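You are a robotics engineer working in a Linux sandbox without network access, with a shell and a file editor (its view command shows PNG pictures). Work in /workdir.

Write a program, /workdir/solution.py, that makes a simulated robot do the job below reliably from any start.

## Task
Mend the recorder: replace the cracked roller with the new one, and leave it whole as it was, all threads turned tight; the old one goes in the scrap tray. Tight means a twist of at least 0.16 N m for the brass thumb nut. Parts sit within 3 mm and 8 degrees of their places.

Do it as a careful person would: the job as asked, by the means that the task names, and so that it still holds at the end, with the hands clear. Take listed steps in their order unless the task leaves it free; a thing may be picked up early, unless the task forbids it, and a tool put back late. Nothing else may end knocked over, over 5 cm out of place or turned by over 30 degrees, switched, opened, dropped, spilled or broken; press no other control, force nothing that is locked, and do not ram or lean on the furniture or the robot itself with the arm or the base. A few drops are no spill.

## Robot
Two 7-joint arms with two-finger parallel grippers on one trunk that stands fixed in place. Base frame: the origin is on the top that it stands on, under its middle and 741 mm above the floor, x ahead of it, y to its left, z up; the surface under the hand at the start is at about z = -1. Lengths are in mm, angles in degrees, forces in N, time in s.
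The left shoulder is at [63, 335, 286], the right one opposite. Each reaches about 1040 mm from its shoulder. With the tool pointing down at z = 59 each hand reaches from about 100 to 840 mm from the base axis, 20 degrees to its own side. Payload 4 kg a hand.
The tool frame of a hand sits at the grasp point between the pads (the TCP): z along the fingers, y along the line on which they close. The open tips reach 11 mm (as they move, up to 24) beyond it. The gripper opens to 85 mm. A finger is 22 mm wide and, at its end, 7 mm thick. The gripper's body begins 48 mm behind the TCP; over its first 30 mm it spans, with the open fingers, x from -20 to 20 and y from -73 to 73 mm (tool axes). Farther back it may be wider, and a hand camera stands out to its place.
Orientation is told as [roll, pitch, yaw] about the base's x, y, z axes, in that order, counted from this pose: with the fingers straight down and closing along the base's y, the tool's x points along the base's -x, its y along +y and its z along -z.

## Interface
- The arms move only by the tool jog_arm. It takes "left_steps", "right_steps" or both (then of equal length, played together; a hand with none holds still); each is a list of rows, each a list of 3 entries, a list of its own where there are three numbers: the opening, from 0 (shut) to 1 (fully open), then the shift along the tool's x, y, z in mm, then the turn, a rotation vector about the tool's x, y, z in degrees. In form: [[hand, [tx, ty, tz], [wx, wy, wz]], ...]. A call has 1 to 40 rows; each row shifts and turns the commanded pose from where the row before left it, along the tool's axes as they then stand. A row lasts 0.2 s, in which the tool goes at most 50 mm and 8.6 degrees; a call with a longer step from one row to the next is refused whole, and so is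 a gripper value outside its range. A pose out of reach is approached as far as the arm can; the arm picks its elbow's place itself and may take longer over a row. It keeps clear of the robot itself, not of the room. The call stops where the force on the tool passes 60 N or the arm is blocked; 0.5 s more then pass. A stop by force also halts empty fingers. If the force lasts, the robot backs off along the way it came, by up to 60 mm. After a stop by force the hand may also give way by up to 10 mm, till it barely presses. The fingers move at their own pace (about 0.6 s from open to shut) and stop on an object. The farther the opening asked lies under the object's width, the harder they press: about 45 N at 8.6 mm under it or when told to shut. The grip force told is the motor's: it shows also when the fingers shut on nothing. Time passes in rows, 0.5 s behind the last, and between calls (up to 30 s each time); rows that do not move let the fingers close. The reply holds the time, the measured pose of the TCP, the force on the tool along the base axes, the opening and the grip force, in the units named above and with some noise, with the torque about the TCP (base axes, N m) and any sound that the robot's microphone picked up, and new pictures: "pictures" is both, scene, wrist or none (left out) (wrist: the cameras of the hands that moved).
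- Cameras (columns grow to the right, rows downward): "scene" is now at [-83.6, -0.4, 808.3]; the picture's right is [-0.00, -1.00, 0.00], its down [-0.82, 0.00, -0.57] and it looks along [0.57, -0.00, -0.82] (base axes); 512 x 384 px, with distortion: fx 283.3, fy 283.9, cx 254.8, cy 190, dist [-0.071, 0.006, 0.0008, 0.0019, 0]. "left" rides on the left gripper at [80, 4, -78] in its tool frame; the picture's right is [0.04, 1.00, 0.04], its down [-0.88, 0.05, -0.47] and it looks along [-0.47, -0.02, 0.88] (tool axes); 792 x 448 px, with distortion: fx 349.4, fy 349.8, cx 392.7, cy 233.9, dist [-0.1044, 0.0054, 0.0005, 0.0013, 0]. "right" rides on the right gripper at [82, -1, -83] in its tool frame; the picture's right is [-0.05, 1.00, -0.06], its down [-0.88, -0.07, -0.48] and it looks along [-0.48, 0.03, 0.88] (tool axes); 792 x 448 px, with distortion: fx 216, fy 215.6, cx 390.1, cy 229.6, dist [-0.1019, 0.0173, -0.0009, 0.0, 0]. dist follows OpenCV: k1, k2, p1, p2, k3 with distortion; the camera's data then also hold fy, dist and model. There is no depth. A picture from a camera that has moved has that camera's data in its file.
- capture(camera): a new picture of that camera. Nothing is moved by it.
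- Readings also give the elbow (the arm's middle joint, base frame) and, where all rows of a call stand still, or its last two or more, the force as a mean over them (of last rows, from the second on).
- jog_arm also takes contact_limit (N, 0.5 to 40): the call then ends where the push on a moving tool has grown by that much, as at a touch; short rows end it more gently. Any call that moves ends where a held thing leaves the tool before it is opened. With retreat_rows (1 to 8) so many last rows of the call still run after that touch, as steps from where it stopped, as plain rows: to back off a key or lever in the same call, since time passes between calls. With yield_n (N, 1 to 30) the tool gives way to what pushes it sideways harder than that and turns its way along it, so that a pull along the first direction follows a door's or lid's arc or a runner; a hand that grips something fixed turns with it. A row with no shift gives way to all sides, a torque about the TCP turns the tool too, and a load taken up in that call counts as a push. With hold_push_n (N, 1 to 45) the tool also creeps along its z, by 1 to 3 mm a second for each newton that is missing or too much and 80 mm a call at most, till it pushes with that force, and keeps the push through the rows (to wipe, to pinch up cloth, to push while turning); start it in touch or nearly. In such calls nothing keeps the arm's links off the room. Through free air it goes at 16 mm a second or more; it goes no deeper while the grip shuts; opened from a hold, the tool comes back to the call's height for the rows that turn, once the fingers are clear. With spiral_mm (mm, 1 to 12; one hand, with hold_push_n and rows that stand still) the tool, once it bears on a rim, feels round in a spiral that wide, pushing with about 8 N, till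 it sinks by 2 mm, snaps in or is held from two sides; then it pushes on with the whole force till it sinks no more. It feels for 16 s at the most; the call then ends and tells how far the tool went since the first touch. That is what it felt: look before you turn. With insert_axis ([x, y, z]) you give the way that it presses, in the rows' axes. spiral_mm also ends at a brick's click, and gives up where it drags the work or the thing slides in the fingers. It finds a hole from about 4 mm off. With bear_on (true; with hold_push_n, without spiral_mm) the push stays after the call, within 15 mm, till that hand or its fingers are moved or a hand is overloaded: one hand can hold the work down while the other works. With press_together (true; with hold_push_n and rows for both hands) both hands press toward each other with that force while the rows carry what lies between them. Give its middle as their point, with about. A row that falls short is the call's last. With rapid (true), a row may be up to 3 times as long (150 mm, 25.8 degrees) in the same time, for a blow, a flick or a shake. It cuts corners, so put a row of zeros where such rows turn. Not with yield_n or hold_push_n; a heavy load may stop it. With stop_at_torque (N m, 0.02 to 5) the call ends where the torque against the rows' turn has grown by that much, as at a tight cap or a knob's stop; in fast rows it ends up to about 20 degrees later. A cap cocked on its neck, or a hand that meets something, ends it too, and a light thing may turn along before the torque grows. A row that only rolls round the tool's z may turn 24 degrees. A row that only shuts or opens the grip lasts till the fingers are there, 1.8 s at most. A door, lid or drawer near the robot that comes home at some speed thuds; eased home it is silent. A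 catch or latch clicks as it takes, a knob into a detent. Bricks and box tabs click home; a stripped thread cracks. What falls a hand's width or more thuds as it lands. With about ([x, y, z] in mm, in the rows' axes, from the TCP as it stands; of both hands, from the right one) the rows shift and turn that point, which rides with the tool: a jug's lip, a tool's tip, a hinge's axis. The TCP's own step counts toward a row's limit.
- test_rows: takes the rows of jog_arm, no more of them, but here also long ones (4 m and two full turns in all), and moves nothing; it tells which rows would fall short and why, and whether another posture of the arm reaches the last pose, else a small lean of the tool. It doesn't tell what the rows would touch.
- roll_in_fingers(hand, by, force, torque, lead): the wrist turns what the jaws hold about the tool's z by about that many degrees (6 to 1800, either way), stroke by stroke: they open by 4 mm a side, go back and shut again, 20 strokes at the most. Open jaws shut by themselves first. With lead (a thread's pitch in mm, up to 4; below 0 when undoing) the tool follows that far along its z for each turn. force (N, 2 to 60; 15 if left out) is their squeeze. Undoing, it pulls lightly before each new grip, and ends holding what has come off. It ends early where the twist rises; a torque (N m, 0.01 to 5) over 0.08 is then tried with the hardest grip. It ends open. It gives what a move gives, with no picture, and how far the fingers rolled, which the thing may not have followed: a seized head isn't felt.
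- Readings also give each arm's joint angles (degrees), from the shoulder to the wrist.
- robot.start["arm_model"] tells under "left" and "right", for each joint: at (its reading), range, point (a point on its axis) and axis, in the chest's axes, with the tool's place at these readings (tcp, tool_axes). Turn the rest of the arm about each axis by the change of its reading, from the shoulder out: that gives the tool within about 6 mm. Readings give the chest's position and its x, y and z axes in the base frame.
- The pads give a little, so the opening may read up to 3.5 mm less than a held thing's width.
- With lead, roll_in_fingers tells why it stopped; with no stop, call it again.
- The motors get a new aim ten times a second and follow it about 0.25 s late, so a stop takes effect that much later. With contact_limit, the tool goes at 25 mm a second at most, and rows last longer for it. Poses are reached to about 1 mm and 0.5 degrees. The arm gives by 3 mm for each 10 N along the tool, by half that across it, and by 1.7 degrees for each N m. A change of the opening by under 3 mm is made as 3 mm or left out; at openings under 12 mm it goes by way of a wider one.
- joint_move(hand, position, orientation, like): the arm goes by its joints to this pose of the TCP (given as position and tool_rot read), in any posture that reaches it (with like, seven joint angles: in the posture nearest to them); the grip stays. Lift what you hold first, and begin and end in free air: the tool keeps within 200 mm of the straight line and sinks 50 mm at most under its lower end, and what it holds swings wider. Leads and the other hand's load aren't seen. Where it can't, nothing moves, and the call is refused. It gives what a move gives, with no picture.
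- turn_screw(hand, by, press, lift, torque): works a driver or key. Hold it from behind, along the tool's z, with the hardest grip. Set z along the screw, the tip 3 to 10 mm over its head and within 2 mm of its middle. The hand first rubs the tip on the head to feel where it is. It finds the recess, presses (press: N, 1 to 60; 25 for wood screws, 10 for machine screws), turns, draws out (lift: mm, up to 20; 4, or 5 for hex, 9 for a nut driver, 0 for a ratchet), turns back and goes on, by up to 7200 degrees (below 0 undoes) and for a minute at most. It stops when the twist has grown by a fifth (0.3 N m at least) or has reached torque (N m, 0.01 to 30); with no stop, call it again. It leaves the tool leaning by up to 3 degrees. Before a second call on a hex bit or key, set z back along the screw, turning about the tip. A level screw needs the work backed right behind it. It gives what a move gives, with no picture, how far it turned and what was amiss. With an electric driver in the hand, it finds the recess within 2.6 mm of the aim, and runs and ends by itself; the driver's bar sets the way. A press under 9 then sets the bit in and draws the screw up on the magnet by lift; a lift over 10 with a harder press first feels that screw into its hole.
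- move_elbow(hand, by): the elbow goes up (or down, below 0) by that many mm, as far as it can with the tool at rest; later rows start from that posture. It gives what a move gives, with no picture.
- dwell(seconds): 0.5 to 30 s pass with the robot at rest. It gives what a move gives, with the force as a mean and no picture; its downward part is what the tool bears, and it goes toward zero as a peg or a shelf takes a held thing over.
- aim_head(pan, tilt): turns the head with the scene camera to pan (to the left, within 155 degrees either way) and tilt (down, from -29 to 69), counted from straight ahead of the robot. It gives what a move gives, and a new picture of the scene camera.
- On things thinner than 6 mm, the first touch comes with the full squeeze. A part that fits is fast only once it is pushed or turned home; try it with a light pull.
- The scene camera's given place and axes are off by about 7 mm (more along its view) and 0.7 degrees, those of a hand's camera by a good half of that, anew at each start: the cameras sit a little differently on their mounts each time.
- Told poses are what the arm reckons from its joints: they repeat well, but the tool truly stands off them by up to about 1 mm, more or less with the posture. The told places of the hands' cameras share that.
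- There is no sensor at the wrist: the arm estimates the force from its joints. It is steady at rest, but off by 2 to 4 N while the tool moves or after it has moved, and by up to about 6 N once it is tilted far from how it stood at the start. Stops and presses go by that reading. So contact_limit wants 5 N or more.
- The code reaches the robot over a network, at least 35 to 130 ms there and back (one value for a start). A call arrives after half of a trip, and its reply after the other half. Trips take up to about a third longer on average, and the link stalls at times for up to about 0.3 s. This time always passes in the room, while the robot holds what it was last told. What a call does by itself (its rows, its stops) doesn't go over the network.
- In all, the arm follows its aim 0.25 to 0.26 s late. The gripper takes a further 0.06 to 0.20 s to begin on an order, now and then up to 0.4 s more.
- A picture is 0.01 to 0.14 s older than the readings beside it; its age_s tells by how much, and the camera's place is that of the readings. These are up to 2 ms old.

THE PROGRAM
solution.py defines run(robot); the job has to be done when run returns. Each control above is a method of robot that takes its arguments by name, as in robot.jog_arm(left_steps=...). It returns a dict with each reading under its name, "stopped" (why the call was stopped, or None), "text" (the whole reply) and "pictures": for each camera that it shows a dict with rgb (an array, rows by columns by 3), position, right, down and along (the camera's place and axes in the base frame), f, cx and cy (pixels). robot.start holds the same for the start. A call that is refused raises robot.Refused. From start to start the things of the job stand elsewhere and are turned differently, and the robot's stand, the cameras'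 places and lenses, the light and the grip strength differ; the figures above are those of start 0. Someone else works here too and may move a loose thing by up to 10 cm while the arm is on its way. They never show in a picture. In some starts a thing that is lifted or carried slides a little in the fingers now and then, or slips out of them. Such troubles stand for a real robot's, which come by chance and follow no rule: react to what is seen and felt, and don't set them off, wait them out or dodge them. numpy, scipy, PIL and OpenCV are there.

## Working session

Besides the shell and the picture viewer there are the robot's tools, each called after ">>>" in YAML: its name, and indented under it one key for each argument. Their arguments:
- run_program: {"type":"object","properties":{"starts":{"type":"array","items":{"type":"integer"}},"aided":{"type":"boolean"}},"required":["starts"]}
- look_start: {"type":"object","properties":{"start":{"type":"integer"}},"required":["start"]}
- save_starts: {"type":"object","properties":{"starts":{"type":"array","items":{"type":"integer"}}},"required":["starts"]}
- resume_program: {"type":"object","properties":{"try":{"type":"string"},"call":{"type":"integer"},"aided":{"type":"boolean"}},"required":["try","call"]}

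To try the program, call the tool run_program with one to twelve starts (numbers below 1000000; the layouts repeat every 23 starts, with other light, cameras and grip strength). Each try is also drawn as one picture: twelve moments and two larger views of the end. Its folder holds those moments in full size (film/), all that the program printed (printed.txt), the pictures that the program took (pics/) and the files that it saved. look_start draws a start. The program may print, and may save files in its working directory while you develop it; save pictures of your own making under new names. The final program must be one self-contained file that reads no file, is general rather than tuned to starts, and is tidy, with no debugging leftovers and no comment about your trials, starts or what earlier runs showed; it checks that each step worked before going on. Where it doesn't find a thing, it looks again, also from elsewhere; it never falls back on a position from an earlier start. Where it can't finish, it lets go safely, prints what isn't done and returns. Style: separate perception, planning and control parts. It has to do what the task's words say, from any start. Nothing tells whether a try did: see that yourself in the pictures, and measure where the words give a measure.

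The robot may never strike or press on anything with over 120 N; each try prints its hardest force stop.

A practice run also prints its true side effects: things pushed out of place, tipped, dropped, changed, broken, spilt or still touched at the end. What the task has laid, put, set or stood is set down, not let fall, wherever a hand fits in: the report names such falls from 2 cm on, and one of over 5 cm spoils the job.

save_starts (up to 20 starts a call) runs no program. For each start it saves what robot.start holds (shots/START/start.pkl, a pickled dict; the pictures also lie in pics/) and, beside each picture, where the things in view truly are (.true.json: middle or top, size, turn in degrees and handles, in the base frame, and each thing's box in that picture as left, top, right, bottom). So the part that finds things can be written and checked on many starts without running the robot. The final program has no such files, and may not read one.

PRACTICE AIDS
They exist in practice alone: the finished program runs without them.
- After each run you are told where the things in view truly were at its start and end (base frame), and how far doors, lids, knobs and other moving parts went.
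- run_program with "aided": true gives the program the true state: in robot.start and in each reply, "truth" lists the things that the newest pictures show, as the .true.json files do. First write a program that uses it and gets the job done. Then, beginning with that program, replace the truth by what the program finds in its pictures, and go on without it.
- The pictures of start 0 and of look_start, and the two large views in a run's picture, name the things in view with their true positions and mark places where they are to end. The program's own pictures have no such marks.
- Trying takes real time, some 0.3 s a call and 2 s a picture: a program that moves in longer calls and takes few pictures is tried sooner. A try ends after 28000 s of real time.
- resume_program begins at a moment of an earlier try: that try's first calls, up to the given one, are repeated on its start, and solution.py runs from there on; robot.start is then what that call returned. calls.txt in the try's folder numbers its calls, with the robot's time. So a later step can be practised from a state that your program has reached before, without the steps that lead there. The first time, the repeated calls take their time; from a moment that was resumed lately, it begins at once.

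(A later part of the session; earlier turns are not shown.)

>>> run_program:
  starts: [13,3,7,16,19,4]
  aided: true

```text
start 13: the program crashed; ended at 102 s after 70 calls; force stops 0; side effects: none; picture: runs/033_start13/film.png
truly, at the start (base frame, mm): new roller middle [627.0, -152.0, 14.0], turned -44.0 degrees; head cover middle [552.0, 78.0, 97.0], turned 94.0 degrees; brass thumb nut middle [556.0, 26.0, 123.0], turned 94.0 degrees; brass thumb nut middle [548.0, 130.0, 123.0], turned 94.0 degrees; reel scrap top [606.0, -256.0, 12.0], turned 158.0 degrees; scrap tray middle [606.0, -256.0, 19.0], turned 158.0 degrees; reel tape recorder middle [495.0, 73.0, 67.0], turned 94.0 degrees; tour t-shirt middle [345.0, -446.0, 32.0], its own corners (two of the hem, then the upper outer ends) [[315.0, -388.0, -1.0], [367.0, -434.0, -1.0], [344.0, -552.0, -1.0], [309.0, -474.0, -2.0]], the middle of its top edge [325.0, -463.0, 74.0], 17% lying open; recorder leaflet middle [200.0, -19.0, 121.0], turned 89.0 degrees; recorder project board middle [517.0, 59.0, 9.0], turned 95.0 degrees
truly, at the end (base frame, mm): new roller middle [627.0, -152.0, 14.0], turned -44.0 degrees; head cover middle [552.0, 78.0, 97.0], turned 94.0 degrees; brass thumb nut middle [556.0, 26.0, 123.0], turned 94.0 degrees; brass thumb nut middle [548.0, 130.0, 123.0], turned 94.0 degrees; reel scrap top [606.0, -256.0, 12.0], turned 158.0 degrees; scrap tray middle [606.0, -256.0, 19.0], turned 158.0 degrees; reel tape recorder middle [495.0, 73.0, 67.0], turned 94.0 degrees; recorder project board middle [517.0, 59.0, 9.0], turned 95.0 degrees; recorder leaflet middle [200.0, -19.0, 121.0], turned 89.0 degrees; tour t-shirt middle [345.0, -446.0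, 32.0], its own corners (two of the hem, then the upper outer ends) [[315.0, -388.0, -1.0], [367.0, -434.0, -1.0], [344.0, -552.0, -1.0], [309.0, -474.0, -2.0]], the middle of its top edge [325.0, -463.0, 74.0], 17% lying open; red patch plug middle [399.0, 474.0, 4.0], turned -147.0 degrees; red patch plug middle [410.0, 522.0, 4.0], turned -122.0 degrees; orange patch plug middle [327.0, 485.0, 4.0], turned 5.0 degrees; orange patch plug middle [292.0, 481.0, 4.0], turned -160.0 degrees; red patch lead middle [309.0, 547.0, 5.0]; orange patch lead middle [299.0, 591.0, 0.0]
Traceback (most recent call last):
  File "solution.py", line 1537, in run
    Repair(robot).mend()
    ~~~~~~~~~~~~~~~~~~^^
  File "solution.py", line 1523, in mend
    self.persist(*steps[0])
    ~~~~~~~~~~~~^^^^^^^^^^^
  File "solution.py", line 1494, in persist
    return step(*parts)
  File "solution.py", line 1301, in find_supplies
    if not self.search(NEW_ROLLER, self.round_of_table()):
           ~~~~~~~~~~~^^^^^^^^^^^^^^^^^^^^^^^^^^^^^^^^^^^
  File "solution.py", line 1175, in search
    DEV.found('search', part, None, point)  #DEV
    ~~~~~~~~~^^^^^^^^^^^^^^^^^^^^^^^^^^^^^
  File "solution.py", line 1572, in found
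    *(() if part is COVER else (len(DEBUG['tried']),)))
                                    ~~~~~^^^^^^^^^
KeyError: 'tried'

start 3: the program crashed; ended at 102 s after 71 calls; force stops 0; side effects: none; picture: runs/033_start3/film.png
truly, at the start (base frame, mm): new roller middle [566.0, -196.0, 22.0], turned 40.0 degrees; head cover middle [576.0, 57.0, 101.0], turned 103.0 degrees; brass thumb nut middle [588.0, 5.0, 127.0], turned 103.0 degrees; brass thumb nut middle [563.0, 108.0, 127.0], turned 103.0 degrees; reel scrap top [472.0, -212.0, 15.0], turned -80.0 degrees; reel tape recorder middle [519.0, 43.0, 70.0], turned 103.0 degrees; recorder leaflet middle [256.0, 39.0, 129.0], turned 87.0 degrees; recorder project board middle [541.0, 25.0, 11.0], turned 92.0 degrees; scrap tray middle [472.0, -212.0, 22.0], turned -80.0 degrees
truly, at the end (base frame, mm): new roller middle [566.0, -196.0, 22.0], turned 40.0 degrees; head cover middle [576.0, 56.0, 101.0], turned 103.0 degrees; brass thumb nut middle [588.0, 5.0, 127.0], turned 103.0 degrees; brass thumb nut middle [563.0, 108.0, 127.0], turned 103.0 degrees; reel scrap top [472.0, -212.0, 15.0], turned -80.0 degrees; scrap tray middle [472.0, -212.0, 22.0], turned -80.0 degrees; reel tape recorder middle [519.0, 43.0, 70.0], turned 103.0 degrees; recorder project board middle [541.0, 25.0, 11.0], turned 92.0 degrees; recorder leaflet middle [256.0, 39.0, 129.0], turned 87.0 degrees; red patch plug middle [488.0, 465.0, 6.0], turned -11.0 degrees; red patch plug middle [393.0, 513.0, 6.0], turned 164.0 degrees; orange patch plug middle [355.0, 465.0, 6.0], turned 5.0 degrees; orange patch plug middle [303.0, 483.0, 6.0], turned 144.0 degrees; orange patch lead middle [358.0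, 575.0, 2.0]; red patch lead middle [480.0, 588.0, 2.0]; tour t-shirt middle [342.0, -469.0, 34.0], its own corners (two of the hem, then the upper outer ends) [[315.0, -410.0, 1.0], [364.0, -459.0, 1.0], [335.0, -575.0, 1.0], [304.0, -495.0, 0.0]], the middle of its top edge [321.0, -486.0, 76.0], 17% lying open
Traceback (most recent call last):
  File "solution.py", line 1537, in run
    Repair(robot).mend()
    ~~~~~~~~~~~~~~~~~~^^
  File "solution.py", line 1523, in mend
    self.persist(*steps[0])
    ~~~~~~~~~~~~^^^^^^^^^^^
  File "solution.py", line 1494, in persist
    return step(*parts)
  File "solution.py", line 1301, in find_supplies
    if not self.search(NEW_ROLLER, self.round_of_table()):
           ~~~~~~~~~~~^^^^^^^^^^^^^^^^^^^^^^^^^^^^^^^^^^^
  File "solution.py", line 1175, in search
    DEV.found('search', part, None, point)  #DEV
    ~~~~~~~~~^^^^^^^^^^^^^^^^^^^^^^^^^^^^^
  File "solution.py", line 1572, in found
    *(() if part is COVER else (len(DEBUG['tried']),)))
                                    ~~~~~^^^^^^^^^
KeyError: 'tried'

start 7: the program crashed; ended at 95 s after 68 calls; force stops 0; side effects: none; picture: runs/033_start7/film.png
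truly, at the start (base frame, mm): new roller middle [592.0, -146.0, 14.0], turned 19.0 degrees; head cover middle [548.0, 161.0, 101.0], turned 102.0 degrees; brass thumb nut middle [560.0, 108.0, 128.0], turned 102.0 degrees; brass thumb nut middle [536.0, 214.0, 128.0], turned 102.0 degrees; reel scrap top [445.0, -123.0, 12.0], turned 37.0 degrees; reel tape recorder middle [489.0, 149.0, 70.0], turned 102.0 degrees; recorder leaflet middle [203.0, 31.0, 120.0], turned 94.0 degrees; scrap tray middle [445.0, -123.0, 19.0], turned 37.0 degrees; recorder project board middle [501.0, 134.0, 9.0], turned 96.0 degrees; tour t-shirt middle [336.0, -373.0, 31.0], its own corners (two of the hem, then the upper outer ends) [[305.0, -316.0, -2.0], [357.0, -361.0, -2.0], [337.0, -479.0, -2.0], [300.0, -401.0, -3.0]], the middle of its top edge [316.0, -391.0, 73.0], 17% lying open
truly, at the end (base frame, mm): new roller middle [592.0, -146.0, 14.0], turned 19.0 degrees; head cover middle [548.0, 161.0, 101.0], turned 102.0 degrees; brass thumb nut middle [560.0, 108.0, 128.0], turned 102.0 degrees; brass thumb nut middle [536.0, 214.0, 128.0], turned 102.0 degrees; reel scrap top [445.0, -123.0, 12.0], turned 37.0 degrees; scrap tray middle [445.0, -123.0, 19.0], turned 37.0 degrees; reel tape recorder middle [489.0, 149.0, 70.0], turned 102.0 degrees; recorder project board middle [501.0, 134.0, 9.0], turned 96.0 degrees; recorder leaflet middle [203.0, 31.0, 120.0], turned 94.0 degrees; tour t-shirt middle [336.0, -373.0, 31.0], its own corners (two of the hem, then the upper outer ends) [[305.0, -316.0, -2.0], [357.0, -361.0, -2.0], [337.0, -479.0, -2.0], [300.0, -401.0, -3.0]], the middle of its top edge [316.0, -391.0, 73.0], 17% lying open; red patch plug middle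 [360.0, 553.0, 3.0], turned -46.0 degrees; red patch plug middle [346.0, 560.0, 3.0], turned -64.0 degrees; orange patch plug middle [307.0, 555.0, 3.0], turned -3.0 degrees; orange patch plug middle [271.0, 552.0, 3.0], turned -160.0 degrees; red patch lead middle [350.0, 666.0, -1.0]
Traceback (most recent call last):
  File "solution.py", line 1537, in run
    Repair(robot).mend()
    ~~~~~~~~~~~~~~~~~~^^
  File "solution.py", line 1523, in mend
    self.persist(*steps[0])
    ~~~~~~~~~~~~^^^^^^^^^^^
  File "solution.py", line 1494, in persist
    return step(*parts)
  File "solution.py", line 1301, in find_supplies
    if not self.search(NEW_ROLLER, self.round_of_table()):
           ~~~~~~~~~~~^^^^^^^^^^^^^^^^^^^^^^^^^^^^^^^^^^^
  File "solution.py", line 1175, in search
    DEV.found('search', part, None, point)  #DEV
    ~~~~~~~~~^^^^^^^^^^^^^^^^^^^^^^^^^^^^^
  File "solution.py", line 1572, in found
    *(() if part is COVER else (len(DEBUG['tried']),)))
                                    ~~~~~^^^^^^^^^
KeyError: 'tried'

start 16: the program crashed; ended at 106 s after 74 calls; force stops 0; side effects: none; picture: runs/033_start16/film.png
truly, at the start (base frame, mm): new roller middle [563.0, -330.0, 17.0], turned 103.0 degrees; head cover middle [540.0, -42.0, 104.0], turned 87.0 degrees; brass thumb nut middle [537.0, -98.0, 131.0], turned 87.0 degrees; brass thumb nut middle [542.0, 13.0, 131.0], turned 87.0 degrees; reel scrap top [443.0, -301.0, 12.0], turned 41.0 degrees; reel tape recorder middle [478.0, -39.0, 71.0], turned 87.0 degrees; scrap tray middle [443.0, -301.0, 19.0], turned 41.0 degrees; recorder project board middle [514.0, -53.0, 9.0], turned 93.0 degrees; tour t-shirt middle [318.0, -549.0, 31.0], its own corners (two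 of the hem, then the upper outer ends) [[291.0, -490.0, -2.0], [340.0, -538.0, -2.0], [312.0, -655.0, -2.0], [280.0, -575.0, -3.0]], the middle of its top edge [297.0, -565.0, 73.0], 17% lying open; recorder leaflet middle [182.0, 35.0, 122.0], turned 90.0 degrees
truly, at the end (base frame, mm): new roller middle [563.0, -330.0, 17.0], turned 103.0 degrees; head cover middle [540.0, -42.0, 104.0], turned 87.0 degrees; brass thumb nut middle [537.0, -98.0, 131.0], turned 87.0 degrees; brass thumb nut middle [542.0, 13.0, 131.0], turned 87.0 degrees; reel scrap top [443.0, -301.0, 12.0], turned 41.0 degrees; scrap tray middle [443.0, -301.0, 19.0], turned 41.0 degrees; reel tape recorder middle [478.0, -39.0, 71.0], turned 87.0 degrees; recorder project board middle [514.0, -53.0, 9.0], turned 93.0 degrees; tour t-shirt middle [318.0, -549.0, 31.0], its own corners (two of the hem, then the upper outer ends) [[291.0, -490.0, -2.0], [340.0, -538.0, -2.0], [312.0, -655.0, -2.0], [280.0, -575.0, -3.0]], the middle of its top edge [297.0, -565.0, 73.0], 17% lying open; red patch plug middle [418.0, 392.0, 8.0], turned -2.0 degrees; red patch lead middle [435.0, 469.0, 0.0]; red patch plug middle [412.0, 361.0, 3.0], turned 153.0 degrees; orange patch lead middle [325.0, 459.0, -1.0]; orange patch plug middle [352.0, 353.0, 3.0], turned -143.0 degrees; recorder leaflet middle [182.0, 35.0, 122.0], turned 90.0 degrees; orange patch plug middle [299.0, 348.0, 3.0], turned -165.0 degrees
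Traceback (most recent call last):
  File "solution.py", line 1537, in run
    Repair(robot).mend()
    ~~~~~~~~~~~~~~~~~~^^
  File "solution.py", line 1523, in mend
    self.persist(*steps[0])
    ~~~~~~~~~~~~^^^^^^^^^^^
  File "solution.py", line 1494, in persist
    return step(*parts)
  File "solution.py", line 1301, in find_supplies
    if not self.search(NEW_ROLLER, self.round_of_table()):
           ~~~~~~~~~~~^^^^^^^^^^^^^^^^^^^^^^^^^^^^^^^^^^^
  File "solution.py", line 1175, in search
    DEV.found('search', part, None, point)  #DEV
    ~~~~~~~~~^^^^^^^^^^^^^^^^^^^^^^^^^^^^^
  File "solution.py", line 1572, in found
    *(() if part is COVER else (len(DEBUG['tried']),)))
                                    ~~~~~^^^^^^^^^
KeyError: 'tried'

start 19: the program crashed; ended at 91 s after 65 calls; force stops 0; side effects: none; picture: runs/033_start19/film.png
truly, at the start (base frame, mm): new roller middle [627.0, -78.0, 14.0], turned 95.0 degrees; head cover middle [575.0, 143.0, 100.0], turned 78.0 degrees; brass thumb nut middle [564.0, 91.0, 127.0], turned 78.0 degrees; brass thumb nut middle [586.0, 196.0, 127.0], turned 78.0 degrees; reel scrap top [548.0, -159.0, 15.0], turned 160.0 degrees; recorder leaflet middle [199.0, 44.0, 126.0], turned 88.0 degrees; reel tape recorder middle [517.0, 156.0, 69.0], turned 78.0 degrees; scrap tray middle [548.0, -159.0, 22.0], turned 160.0 degrees; tour t-shirt middle [288.0, -328.0, 32.0], its own corners (two of the hem, then the upper outer ends) [[267.0, -266.0, -1.0], [311.0, -320.0, -1.0], [269.0, -432.0, -1.0], [247.0, -349.0, -2.0]], the middle of its top edge [265.0, -342.0, 74.0], 17% lying open
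truly, at the end (base frame, mm): new roller middle [627.0, -78.0, 14.0], turned 95.0 degrees; head cover middle [575.0, 143.0, 100.0], turned 78.0 degrees; brass thumb nut middle [564.0, 91.0, 127.0], turned 78.0 degrees; brass thumb nut middle [586.0, 196.0, 127.0], turned 78.0 degrees; reel scrap top [548.0, -159.0, 15.0], turned 160.0 degrees; scrap tray middle [548.0, -159.0, 22.0], turned 160.0 degrees; reel tape recorder middle [517.0, 156.0, 69.0], turned 78.0 degrees; recorder leaflet middle [199.0, 44.0, 126.0], turned 88.0 degrees; recorder project board middle [540.0, 142.0, 10.0], turned 86.0 degrees; tour t-shirt middle [288.0, -328.0, 32.0], its own corners (two of the hem, then the upper outer ends) [[267.0, -266.0, -1.0], [311.0, -320.0, -1.0], [269.0, -432.0, -1.0], [247.0, -349.0, -2.0]], the middle of its top edge [265.0, -342.0, 74.0], 17% lying open; orange patch plug middle [424.0, 590.0, 4.0], turned -12.0 degrees; orange patch plug middle [389.0, 593.0, 4.0], turned -172.0 degrees; red patch plug middle [466.0, 605.0, 4.0], turned -45.0 degrees; red patch plug middle [542.0, 601.0, 4.0], turned -10.0 degrees
Traceback (most recent call last):
  File "solution.py", line 1537, in run
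    Repair(robot).mend()
    ~~~~~~~~~~~~~~~~~~^^
  File "solution.py", line 1523, in mend
    self.persist(*steps[0])
    ~~~~~~~~~~~~^^^^^^^^^^^
  File "solution.py", line 1494, in persist
    return step(*parts)
  File "solution.py", line 1301, in find_supplies
    if not self.search(NEW_ROLLER, self.round_of_table()):
           ~~~~~~~~~~~^^^^^^^^^^^^^^^^^^^^^^^^^^^^^^^^^^^
  File "solution.py", line 1175, in search
    DEV.found('search', part, None, point)  #DEV
    ~~~~~~~~~^^^^^^^^^^^^^^^^^^^^^^^^^^^^^
  File "solution.py", line 1572, in found
    *(() if part is COVER else (len(DEBUG['tried']),)))
                                    ~~~~~^^^^^^^^^
KeyError: 'tried'

start 4: the program crashed; ended at 101 s after 72 calls; force stops 0; side effects: none; picture: runs/033_start4/film.png
truly, at the start (base frame, mm): new roller middle [567.0, -285.0, 17.0], turned -56.0 degrees; head cover middle [564.0, -94.0, 105.0], turned 86.0 degrees; brass thumb nut middle [560.0, -148.0, 131.0], turned 86.0 degrees; brass thumb nut middle [568.0, -40.0, 131.0], turned 86.0 degrees; reel scrap top [419.0, -359.0, 15.0], turned 3.0 degrees; scrap tray middle [419.0, -359.0, 22.0], turned 3.0 degrees; tour t-shirt middle [290.0, -587.0, 35.0], its own corners (two of the hem, then the upper outer ends) [[267.0, -526.0, 1.0], [313.0, -578.0, 1.0], [276.0, -692.0, 1.0], [250.0, -610.0, 1.0]], the middle of its top edge [268.0, -602.0, 76.0], 17% lying open; reel tape recorder middle [503.0, -90.0, 73.0], turned 86.0 degrees; recorder leaflet middle [228.0, -65.0, 129.0], turned 81.0 degrees; recorder project board middle [524.0, -108.0, 12.0], turned 88.0 degrees
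truly, at the end (base frame, mm): new roller middle [567.0, -285.0, 17.0], turned -56.0 degrees; head cover middle [564.0, -94.0, 105.0], turned 86.0 degrees; brass thumb nut middle [560.0, -148.0, 131.0], turned 86.0 degrees; brass thumb nut middle [568.0, -40.0, 131.0], turned 86.0 degrees; reel scrap top [419.0, -359.0, 15.0], turned 3.0 degrees; scrap tray middle [419.0, -359.0, 22.0], turned 3.0 degrees; reel tape recorder middle [503.0, -90.0, 73.0], turned 86.0 degrees; recorder project board middle [524.0, -108.0, 12.0], turned 88.0 degrees; recorder leaflet middle [228.0, -65.0, 129.0], turned 81.0 degrees; red patch lead middle [430.0, 453.0, 2.0]; orange patch lead middle [375.0, 447.0, 2.0]; tour t-shirt middle [290.0, -587.0, 35.0], its own corners (two of the hem, then the upper outer ends) [[267.0, -526.0, 1.0], [313.0, -578.0, 1.0], [276.0, -692.0, 1.0], [250.0, -610.0, 1.0]], the middle of its top edge [268.0, -602.0, 76.0], 17% lying open; red patch plug middle [455.0, 353.0, 7.0], turned 6.0 degrees; red patch plug middle [429.0, 335.0, 7.0], turned -4.0 degrees; orange patch plug middle [390.0, 336.0, 7.0], turned -10.0 degrees; orange patch plug middle [354.0, 337.0, 7.0], turned -169.0 degrees
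Traceback (most recent call last):
  File "solution.py", line 1537, in run
    Repair(robot).mend()
    ~~~~~~~~~~~~~~~~~~^^
  File "solution.py", line 1523, in mend
    self.persist(*steps[0])
    ~~~~~~~~~~~~^^^^^^^^^^^
  File "solution.py", line 1494, in persist
    return step(*parts)
  File "solution.py", line 1301, in find_supplies
    if not self.search(NEW_ROLLER, self.round_of_table()):
           ~~~~~~~~~~~^^^^^^^^^^^^^^^^^^^^^^^^^^^^^^^^^^^
  File "solution.py", line 1175, in search
    DEV.found('search', part, None, point)  #DEV
    ~~~~~~~~~^^^^^^^^^^^^^^^^^^^^^^^^^^^^^
  File "solution.py", line 1572, in found
    *(() if part is COVER else (len(DEBUG['tried']),)))
                                    ~~~~~^^^^^^^^^
KeyError: 'tried'
```

```bash
cd /workdir && cat dev/hook.py && cat dev/build.py && wc -l dev/src/*
```

```text
import pickle, time, traceback
DEBUG={}; RESUME=None
def EDIT(rep,steps): return steps
def thaw(d):
    P={p.name:p for p in (*NUTS,COVER,CAP,SPACER,OLD_ROLLER,NEW_ROLLER)}; fr=lambda x:x and Frame(*x)
    b=Bench(fr(d['recorder'])); b.fitted={P[n]:(d['fitted'][n] if isinstance(d['fitted'],dict) else 0.) for n in d['fitted']}; b.loose={P[n]:fr(x) for n,x in d['loose'].items() if n in P}; b.tray=fr(d['tray']); b.block=fr(d['block']); b.bare=d.get('bare',b.bare); b.mat.frame=fr(d['mat'])
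    return b
class Spy:
    """development only: counts calls, keeps pictures with the truth"""
    def attach(s,robot,n0=0):
        np.set_printoptions(precision=2,suppress=True,linewidth=200)
        s._r=robot; s.start=robot.start; s.Refused=robot.Refused; s.n=n0; s.truth=[]; s.t=0; s.log=open('trace.txt','w'); s.notes=open('notes.txt','w'); s.repair=None; s.seen={}
        if RESUME: s.start={**RESUME['readings'],**s.start}; s.n=RESUME['n']
        s.last=dict(s.start)
        return s
    def p(s,*a): print(s.n,round(s.t),*a,file=s.notes,flush=True)
    def true(s,part,near):
        name={'cover':'head cover','cap':'roller cap','spacer':'roller spacer','left nut':'brass thumb nut','right nut':'brass thumb nut'}.get(part.name,part.name)
        return min([t for t in s.truth or [] if t['name']==name],key=lambda t:np.linalg.norm(np.array(t['centre'])-near),default=None)
    def top(s,t): return np.array([*t['centre'][:2],t['foot_top_z'][1]])
    def frame(s,what,F,*a):
        t=s.true(COVER,F.origin)
        s.p(what,F.origin,round(F.yaw,2),round(F.scale,3),t and (s.top(t),t['yaw']),*a)
    def follow(s,found,guess):
        if not found or level_distance(found.origin,guess.origin)>0.5 or abs(found.yaw-guess.yaw)>.3: s.p('follow',found and (found.origin-guess.origin,round(found.yaw-guess.yaw,2)))
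    def slabs(s,b):
        t=[t for t in s.truth or [] if t['name']=='scrap tray']
        now=(b.tray and b.tray.origin[:2],b.block and b.block.origin[:2]); old=s.seen.get('slabs',(None,None)); s.seen['slabs']=now
        if any((x is None)!=(y is None) or x is not None and level_distance(x,y)>4 for x,y in zip(now,old)): s.p('slabs',b.tray and (b.tray.origin[:2],b.tray.yaw),t and (t[0]['centre'],t[0]['yaw']),b.block and b.recorder.to_local(b.block.origin)[:2])
    def found(s,what,part,place,near):
        t=s.true(part,place.origin if place else near); b=s.repair.bench
        s.p(what,part.name,place and (b.recorder.to_local(place.origin).round(),round(place.tilt)),t and ('true',place.origin-t['centre'] if place else b.recorder.to_local(t['centre']).round(),t['tilt']),
            *(() if part is COVER else (len(DEBUG['tried']),)))
        if part is not COVER and not place and what!='search':
            for x in DEBUG['tried'][:1]: s.p('   ',round(x[0],2),x[2].origin,round(x[2].tilt),*x[3])
    def snap(s,h):
        if s.truth: h.look()
    def held(s,what,h):
        s.snap(h); part=h.load.part; t=s.true(part,h.position)
        s.p(what,part.name,h.side[0],'w',h.width,h.load.offset,round(h.load.lean),t and (h.axes.T@(np.array(t['centre'])-h.position)-h.load.offset,t['tilt']))
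    def felt(s,part,touched,rise,b):
        t=s.true(part,b.seat(part).origin); s.p('felt',part.name,touched,round(rise,1),t and (t['centre']-b.seat(part).origin,t['tilt']))
    def setback(s,e): s.p('SETBACK',repr(e),'>'.join(x.name for x in traceback.extract_tb(e.__traceback__)))
    def mark(s,rep,steps):
        s.p('==',15-len(steps),steps[0][0].__name__,*[p.name for p in steps[0][1:]])
        if rep.bench: pickle.dump(dict(s.freeze(rep),left=len(steps),deck=(rep.first_deck[0].__dict__,s.fr(rep.first_deck[1])),readings={k:v for k,v in s.last.items() if k!='pictures'},arms=[h.arm.camera for h in rep.hands],openings=[h.opening for h in rep.hands]),open(f'state{s.n:04d}.pkl','wb'))
    def fr(s,F): return F and (F.origin.tolist(),F.yaw,F.scale,F.tilt)
    def freeze(s,rep):
        b=rep.bench; fr=s.fr
        return dict(recorder=fr(b.recorder),fitted={p.name:r for p,r in b.fitted.items()},loose={p.name:fr(F) for p,F in b.loose.items()},tray=fr(b.tray),block=fr(b.block),bare=b.bare,mat=fr(b.mat.frame),hands=[(h.mount,h.bias) for h in rep.hands])
    def resume(s,rep,steps):
        s.repair=rep
        if RESUME:
            d=RESUME; rep.bench=thaw(d); v=View.__new__(View); v.__dict__=d['deck'][0]; rep.first_deck=v,Frame(*d['deck'][1])
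            for h,(m,b),c,o in zip(rep.hands,d['hands'],d['arms'],d['openings']): h.mount,h.bias,h.arm.camera,h.opening=m,b,c,o
            steps=steps[-d['left']:]
        return EDIT(rep,steps)
    def post_mortem(s):
        s.p('FAILED',[x.name for x in traceback.extract_tb(__import__('sys').exc_info()[2])])
        for h in s.repair.hands: h.look()
        s.capture(camera='scene')
    def __getattr__(s,name):
        f=getattr(s._r,name)
        def call(**k):
            s.n+=1
            try: r=f(**k)
            except Exception as e:
                print(s.n,name,'REFUSED',e,file=s.log,flush=True); raise
            s.last.update(r); s.t=s.last['time_s']
            side=k.get('hand') or ('left' if 'left_steps' in k else 'right' if 'right_steps' in k else None)
            where='>'.join(x.name for x in traceback.extract_stack()[:-1] if x.name not in('run','<module>','jog','<lambda>','main','_run','mend','shift','persist','<listcomp>','_run_module_as_main','_run_code'))[-60:]
            if side:
                g=lambda n:r.get(side+'_'+n)
                extra=[l for l in r['text'].split('\n') if not l.startswith(('left_','right_','chest','head ','time')) and 'joints allow' not in l]
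                extra=[e.replace('the force on the tool changed by as much as was asked','TOUCH').split('; the commanded')[0][:140] for e in extra]
                print(s.n,s.t,where,side[0],g('position'),g('tool_rot'),'F',g('wrist_force'),'T',g('torque')[2],'w',g('grip_width'),g('grasp_force'),'q',[round(x) for x in g('joint angles')],'ez',round(g('elbow')[2]),extra or '',file=s.log,flush=True)
                for e in extra:
                    if 'TOUCH' not in e: s.p('  !',where,e)
            else: print(s.n,s.t,where,name,k,file=s.log,flush=True)
            for c,p in (r.get('pictures') or {}).items():
                p=dict(p); p['rgb']=cv2.imencode('.png',np.asarray(p['rgb']))[1]
                h=s.repair and {h.side:h for h in s.repair.hands}.get(c)
                pickle.dump({'pic':p,'truth':r.get('truth'),'p':s.last.get(c+'_position'),'rot':s.last.get(c+'_tool_rot'),'w':s.last.get(c+'_grip_width'),'where':where,'mount':h and h.mount,'bias':h and h.bias,
                             'state':s.repair and s.repair.bench and {k:v for k,v in s.freeze(s.repair).items() if k!='bare'}},open(f'v{s.n:04d}_{c}.pkl','wb'))
                s.truth=r.get('truth')
            return r
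        return call
DEV=Spy()
import glob,sys,re
s=''.join(open(f).read() for f in sorted(glob.glob('/workdir/dev/src/*.py')))
if len(sys.argv)>1 and sys.argv[1]=='final': s=''.join(l for l in s.splitlines(True) if not l.rstrip().endswith('#DEV'))
else:
    s+=open('/workdir/dev/hook.py').read()
    for a in sys.argv[1:]:
        if a.endswith('.pkl'):
            import pickle,base64,zlib
            d=pickle.load(open(a,'rb')); d['n']=int(a[-8:-4]); d['deck'][0]['rgb']=d['deck'][0]['rgb'].astype('uint8'); d['readings'].pop('truth',None)
            s+=f"import base64,zlib\nRESUME=pickle.loads(zlib.decompress(base64.b64decode({base64.b64encode(zlib.compress(pickle.dumps(d)))!r})))\nRESUME['deck'][0]['rgb']=RESUME['deck'][0]['rgb'].astype('float32')\n"
        else: s+=open(a).read()
open('/workdir/solution.py','w').write(s); compile(s,'solution.py','exec'); print(len(s.splitlines()),'lines')
  138 dev/src/a_head.py
  372 dev/src/b_perception.py
  303 dev/src/c_planning.py
  167 dev/src/d_control.py
  557 dev/src/e_job.py
 1537 total
```

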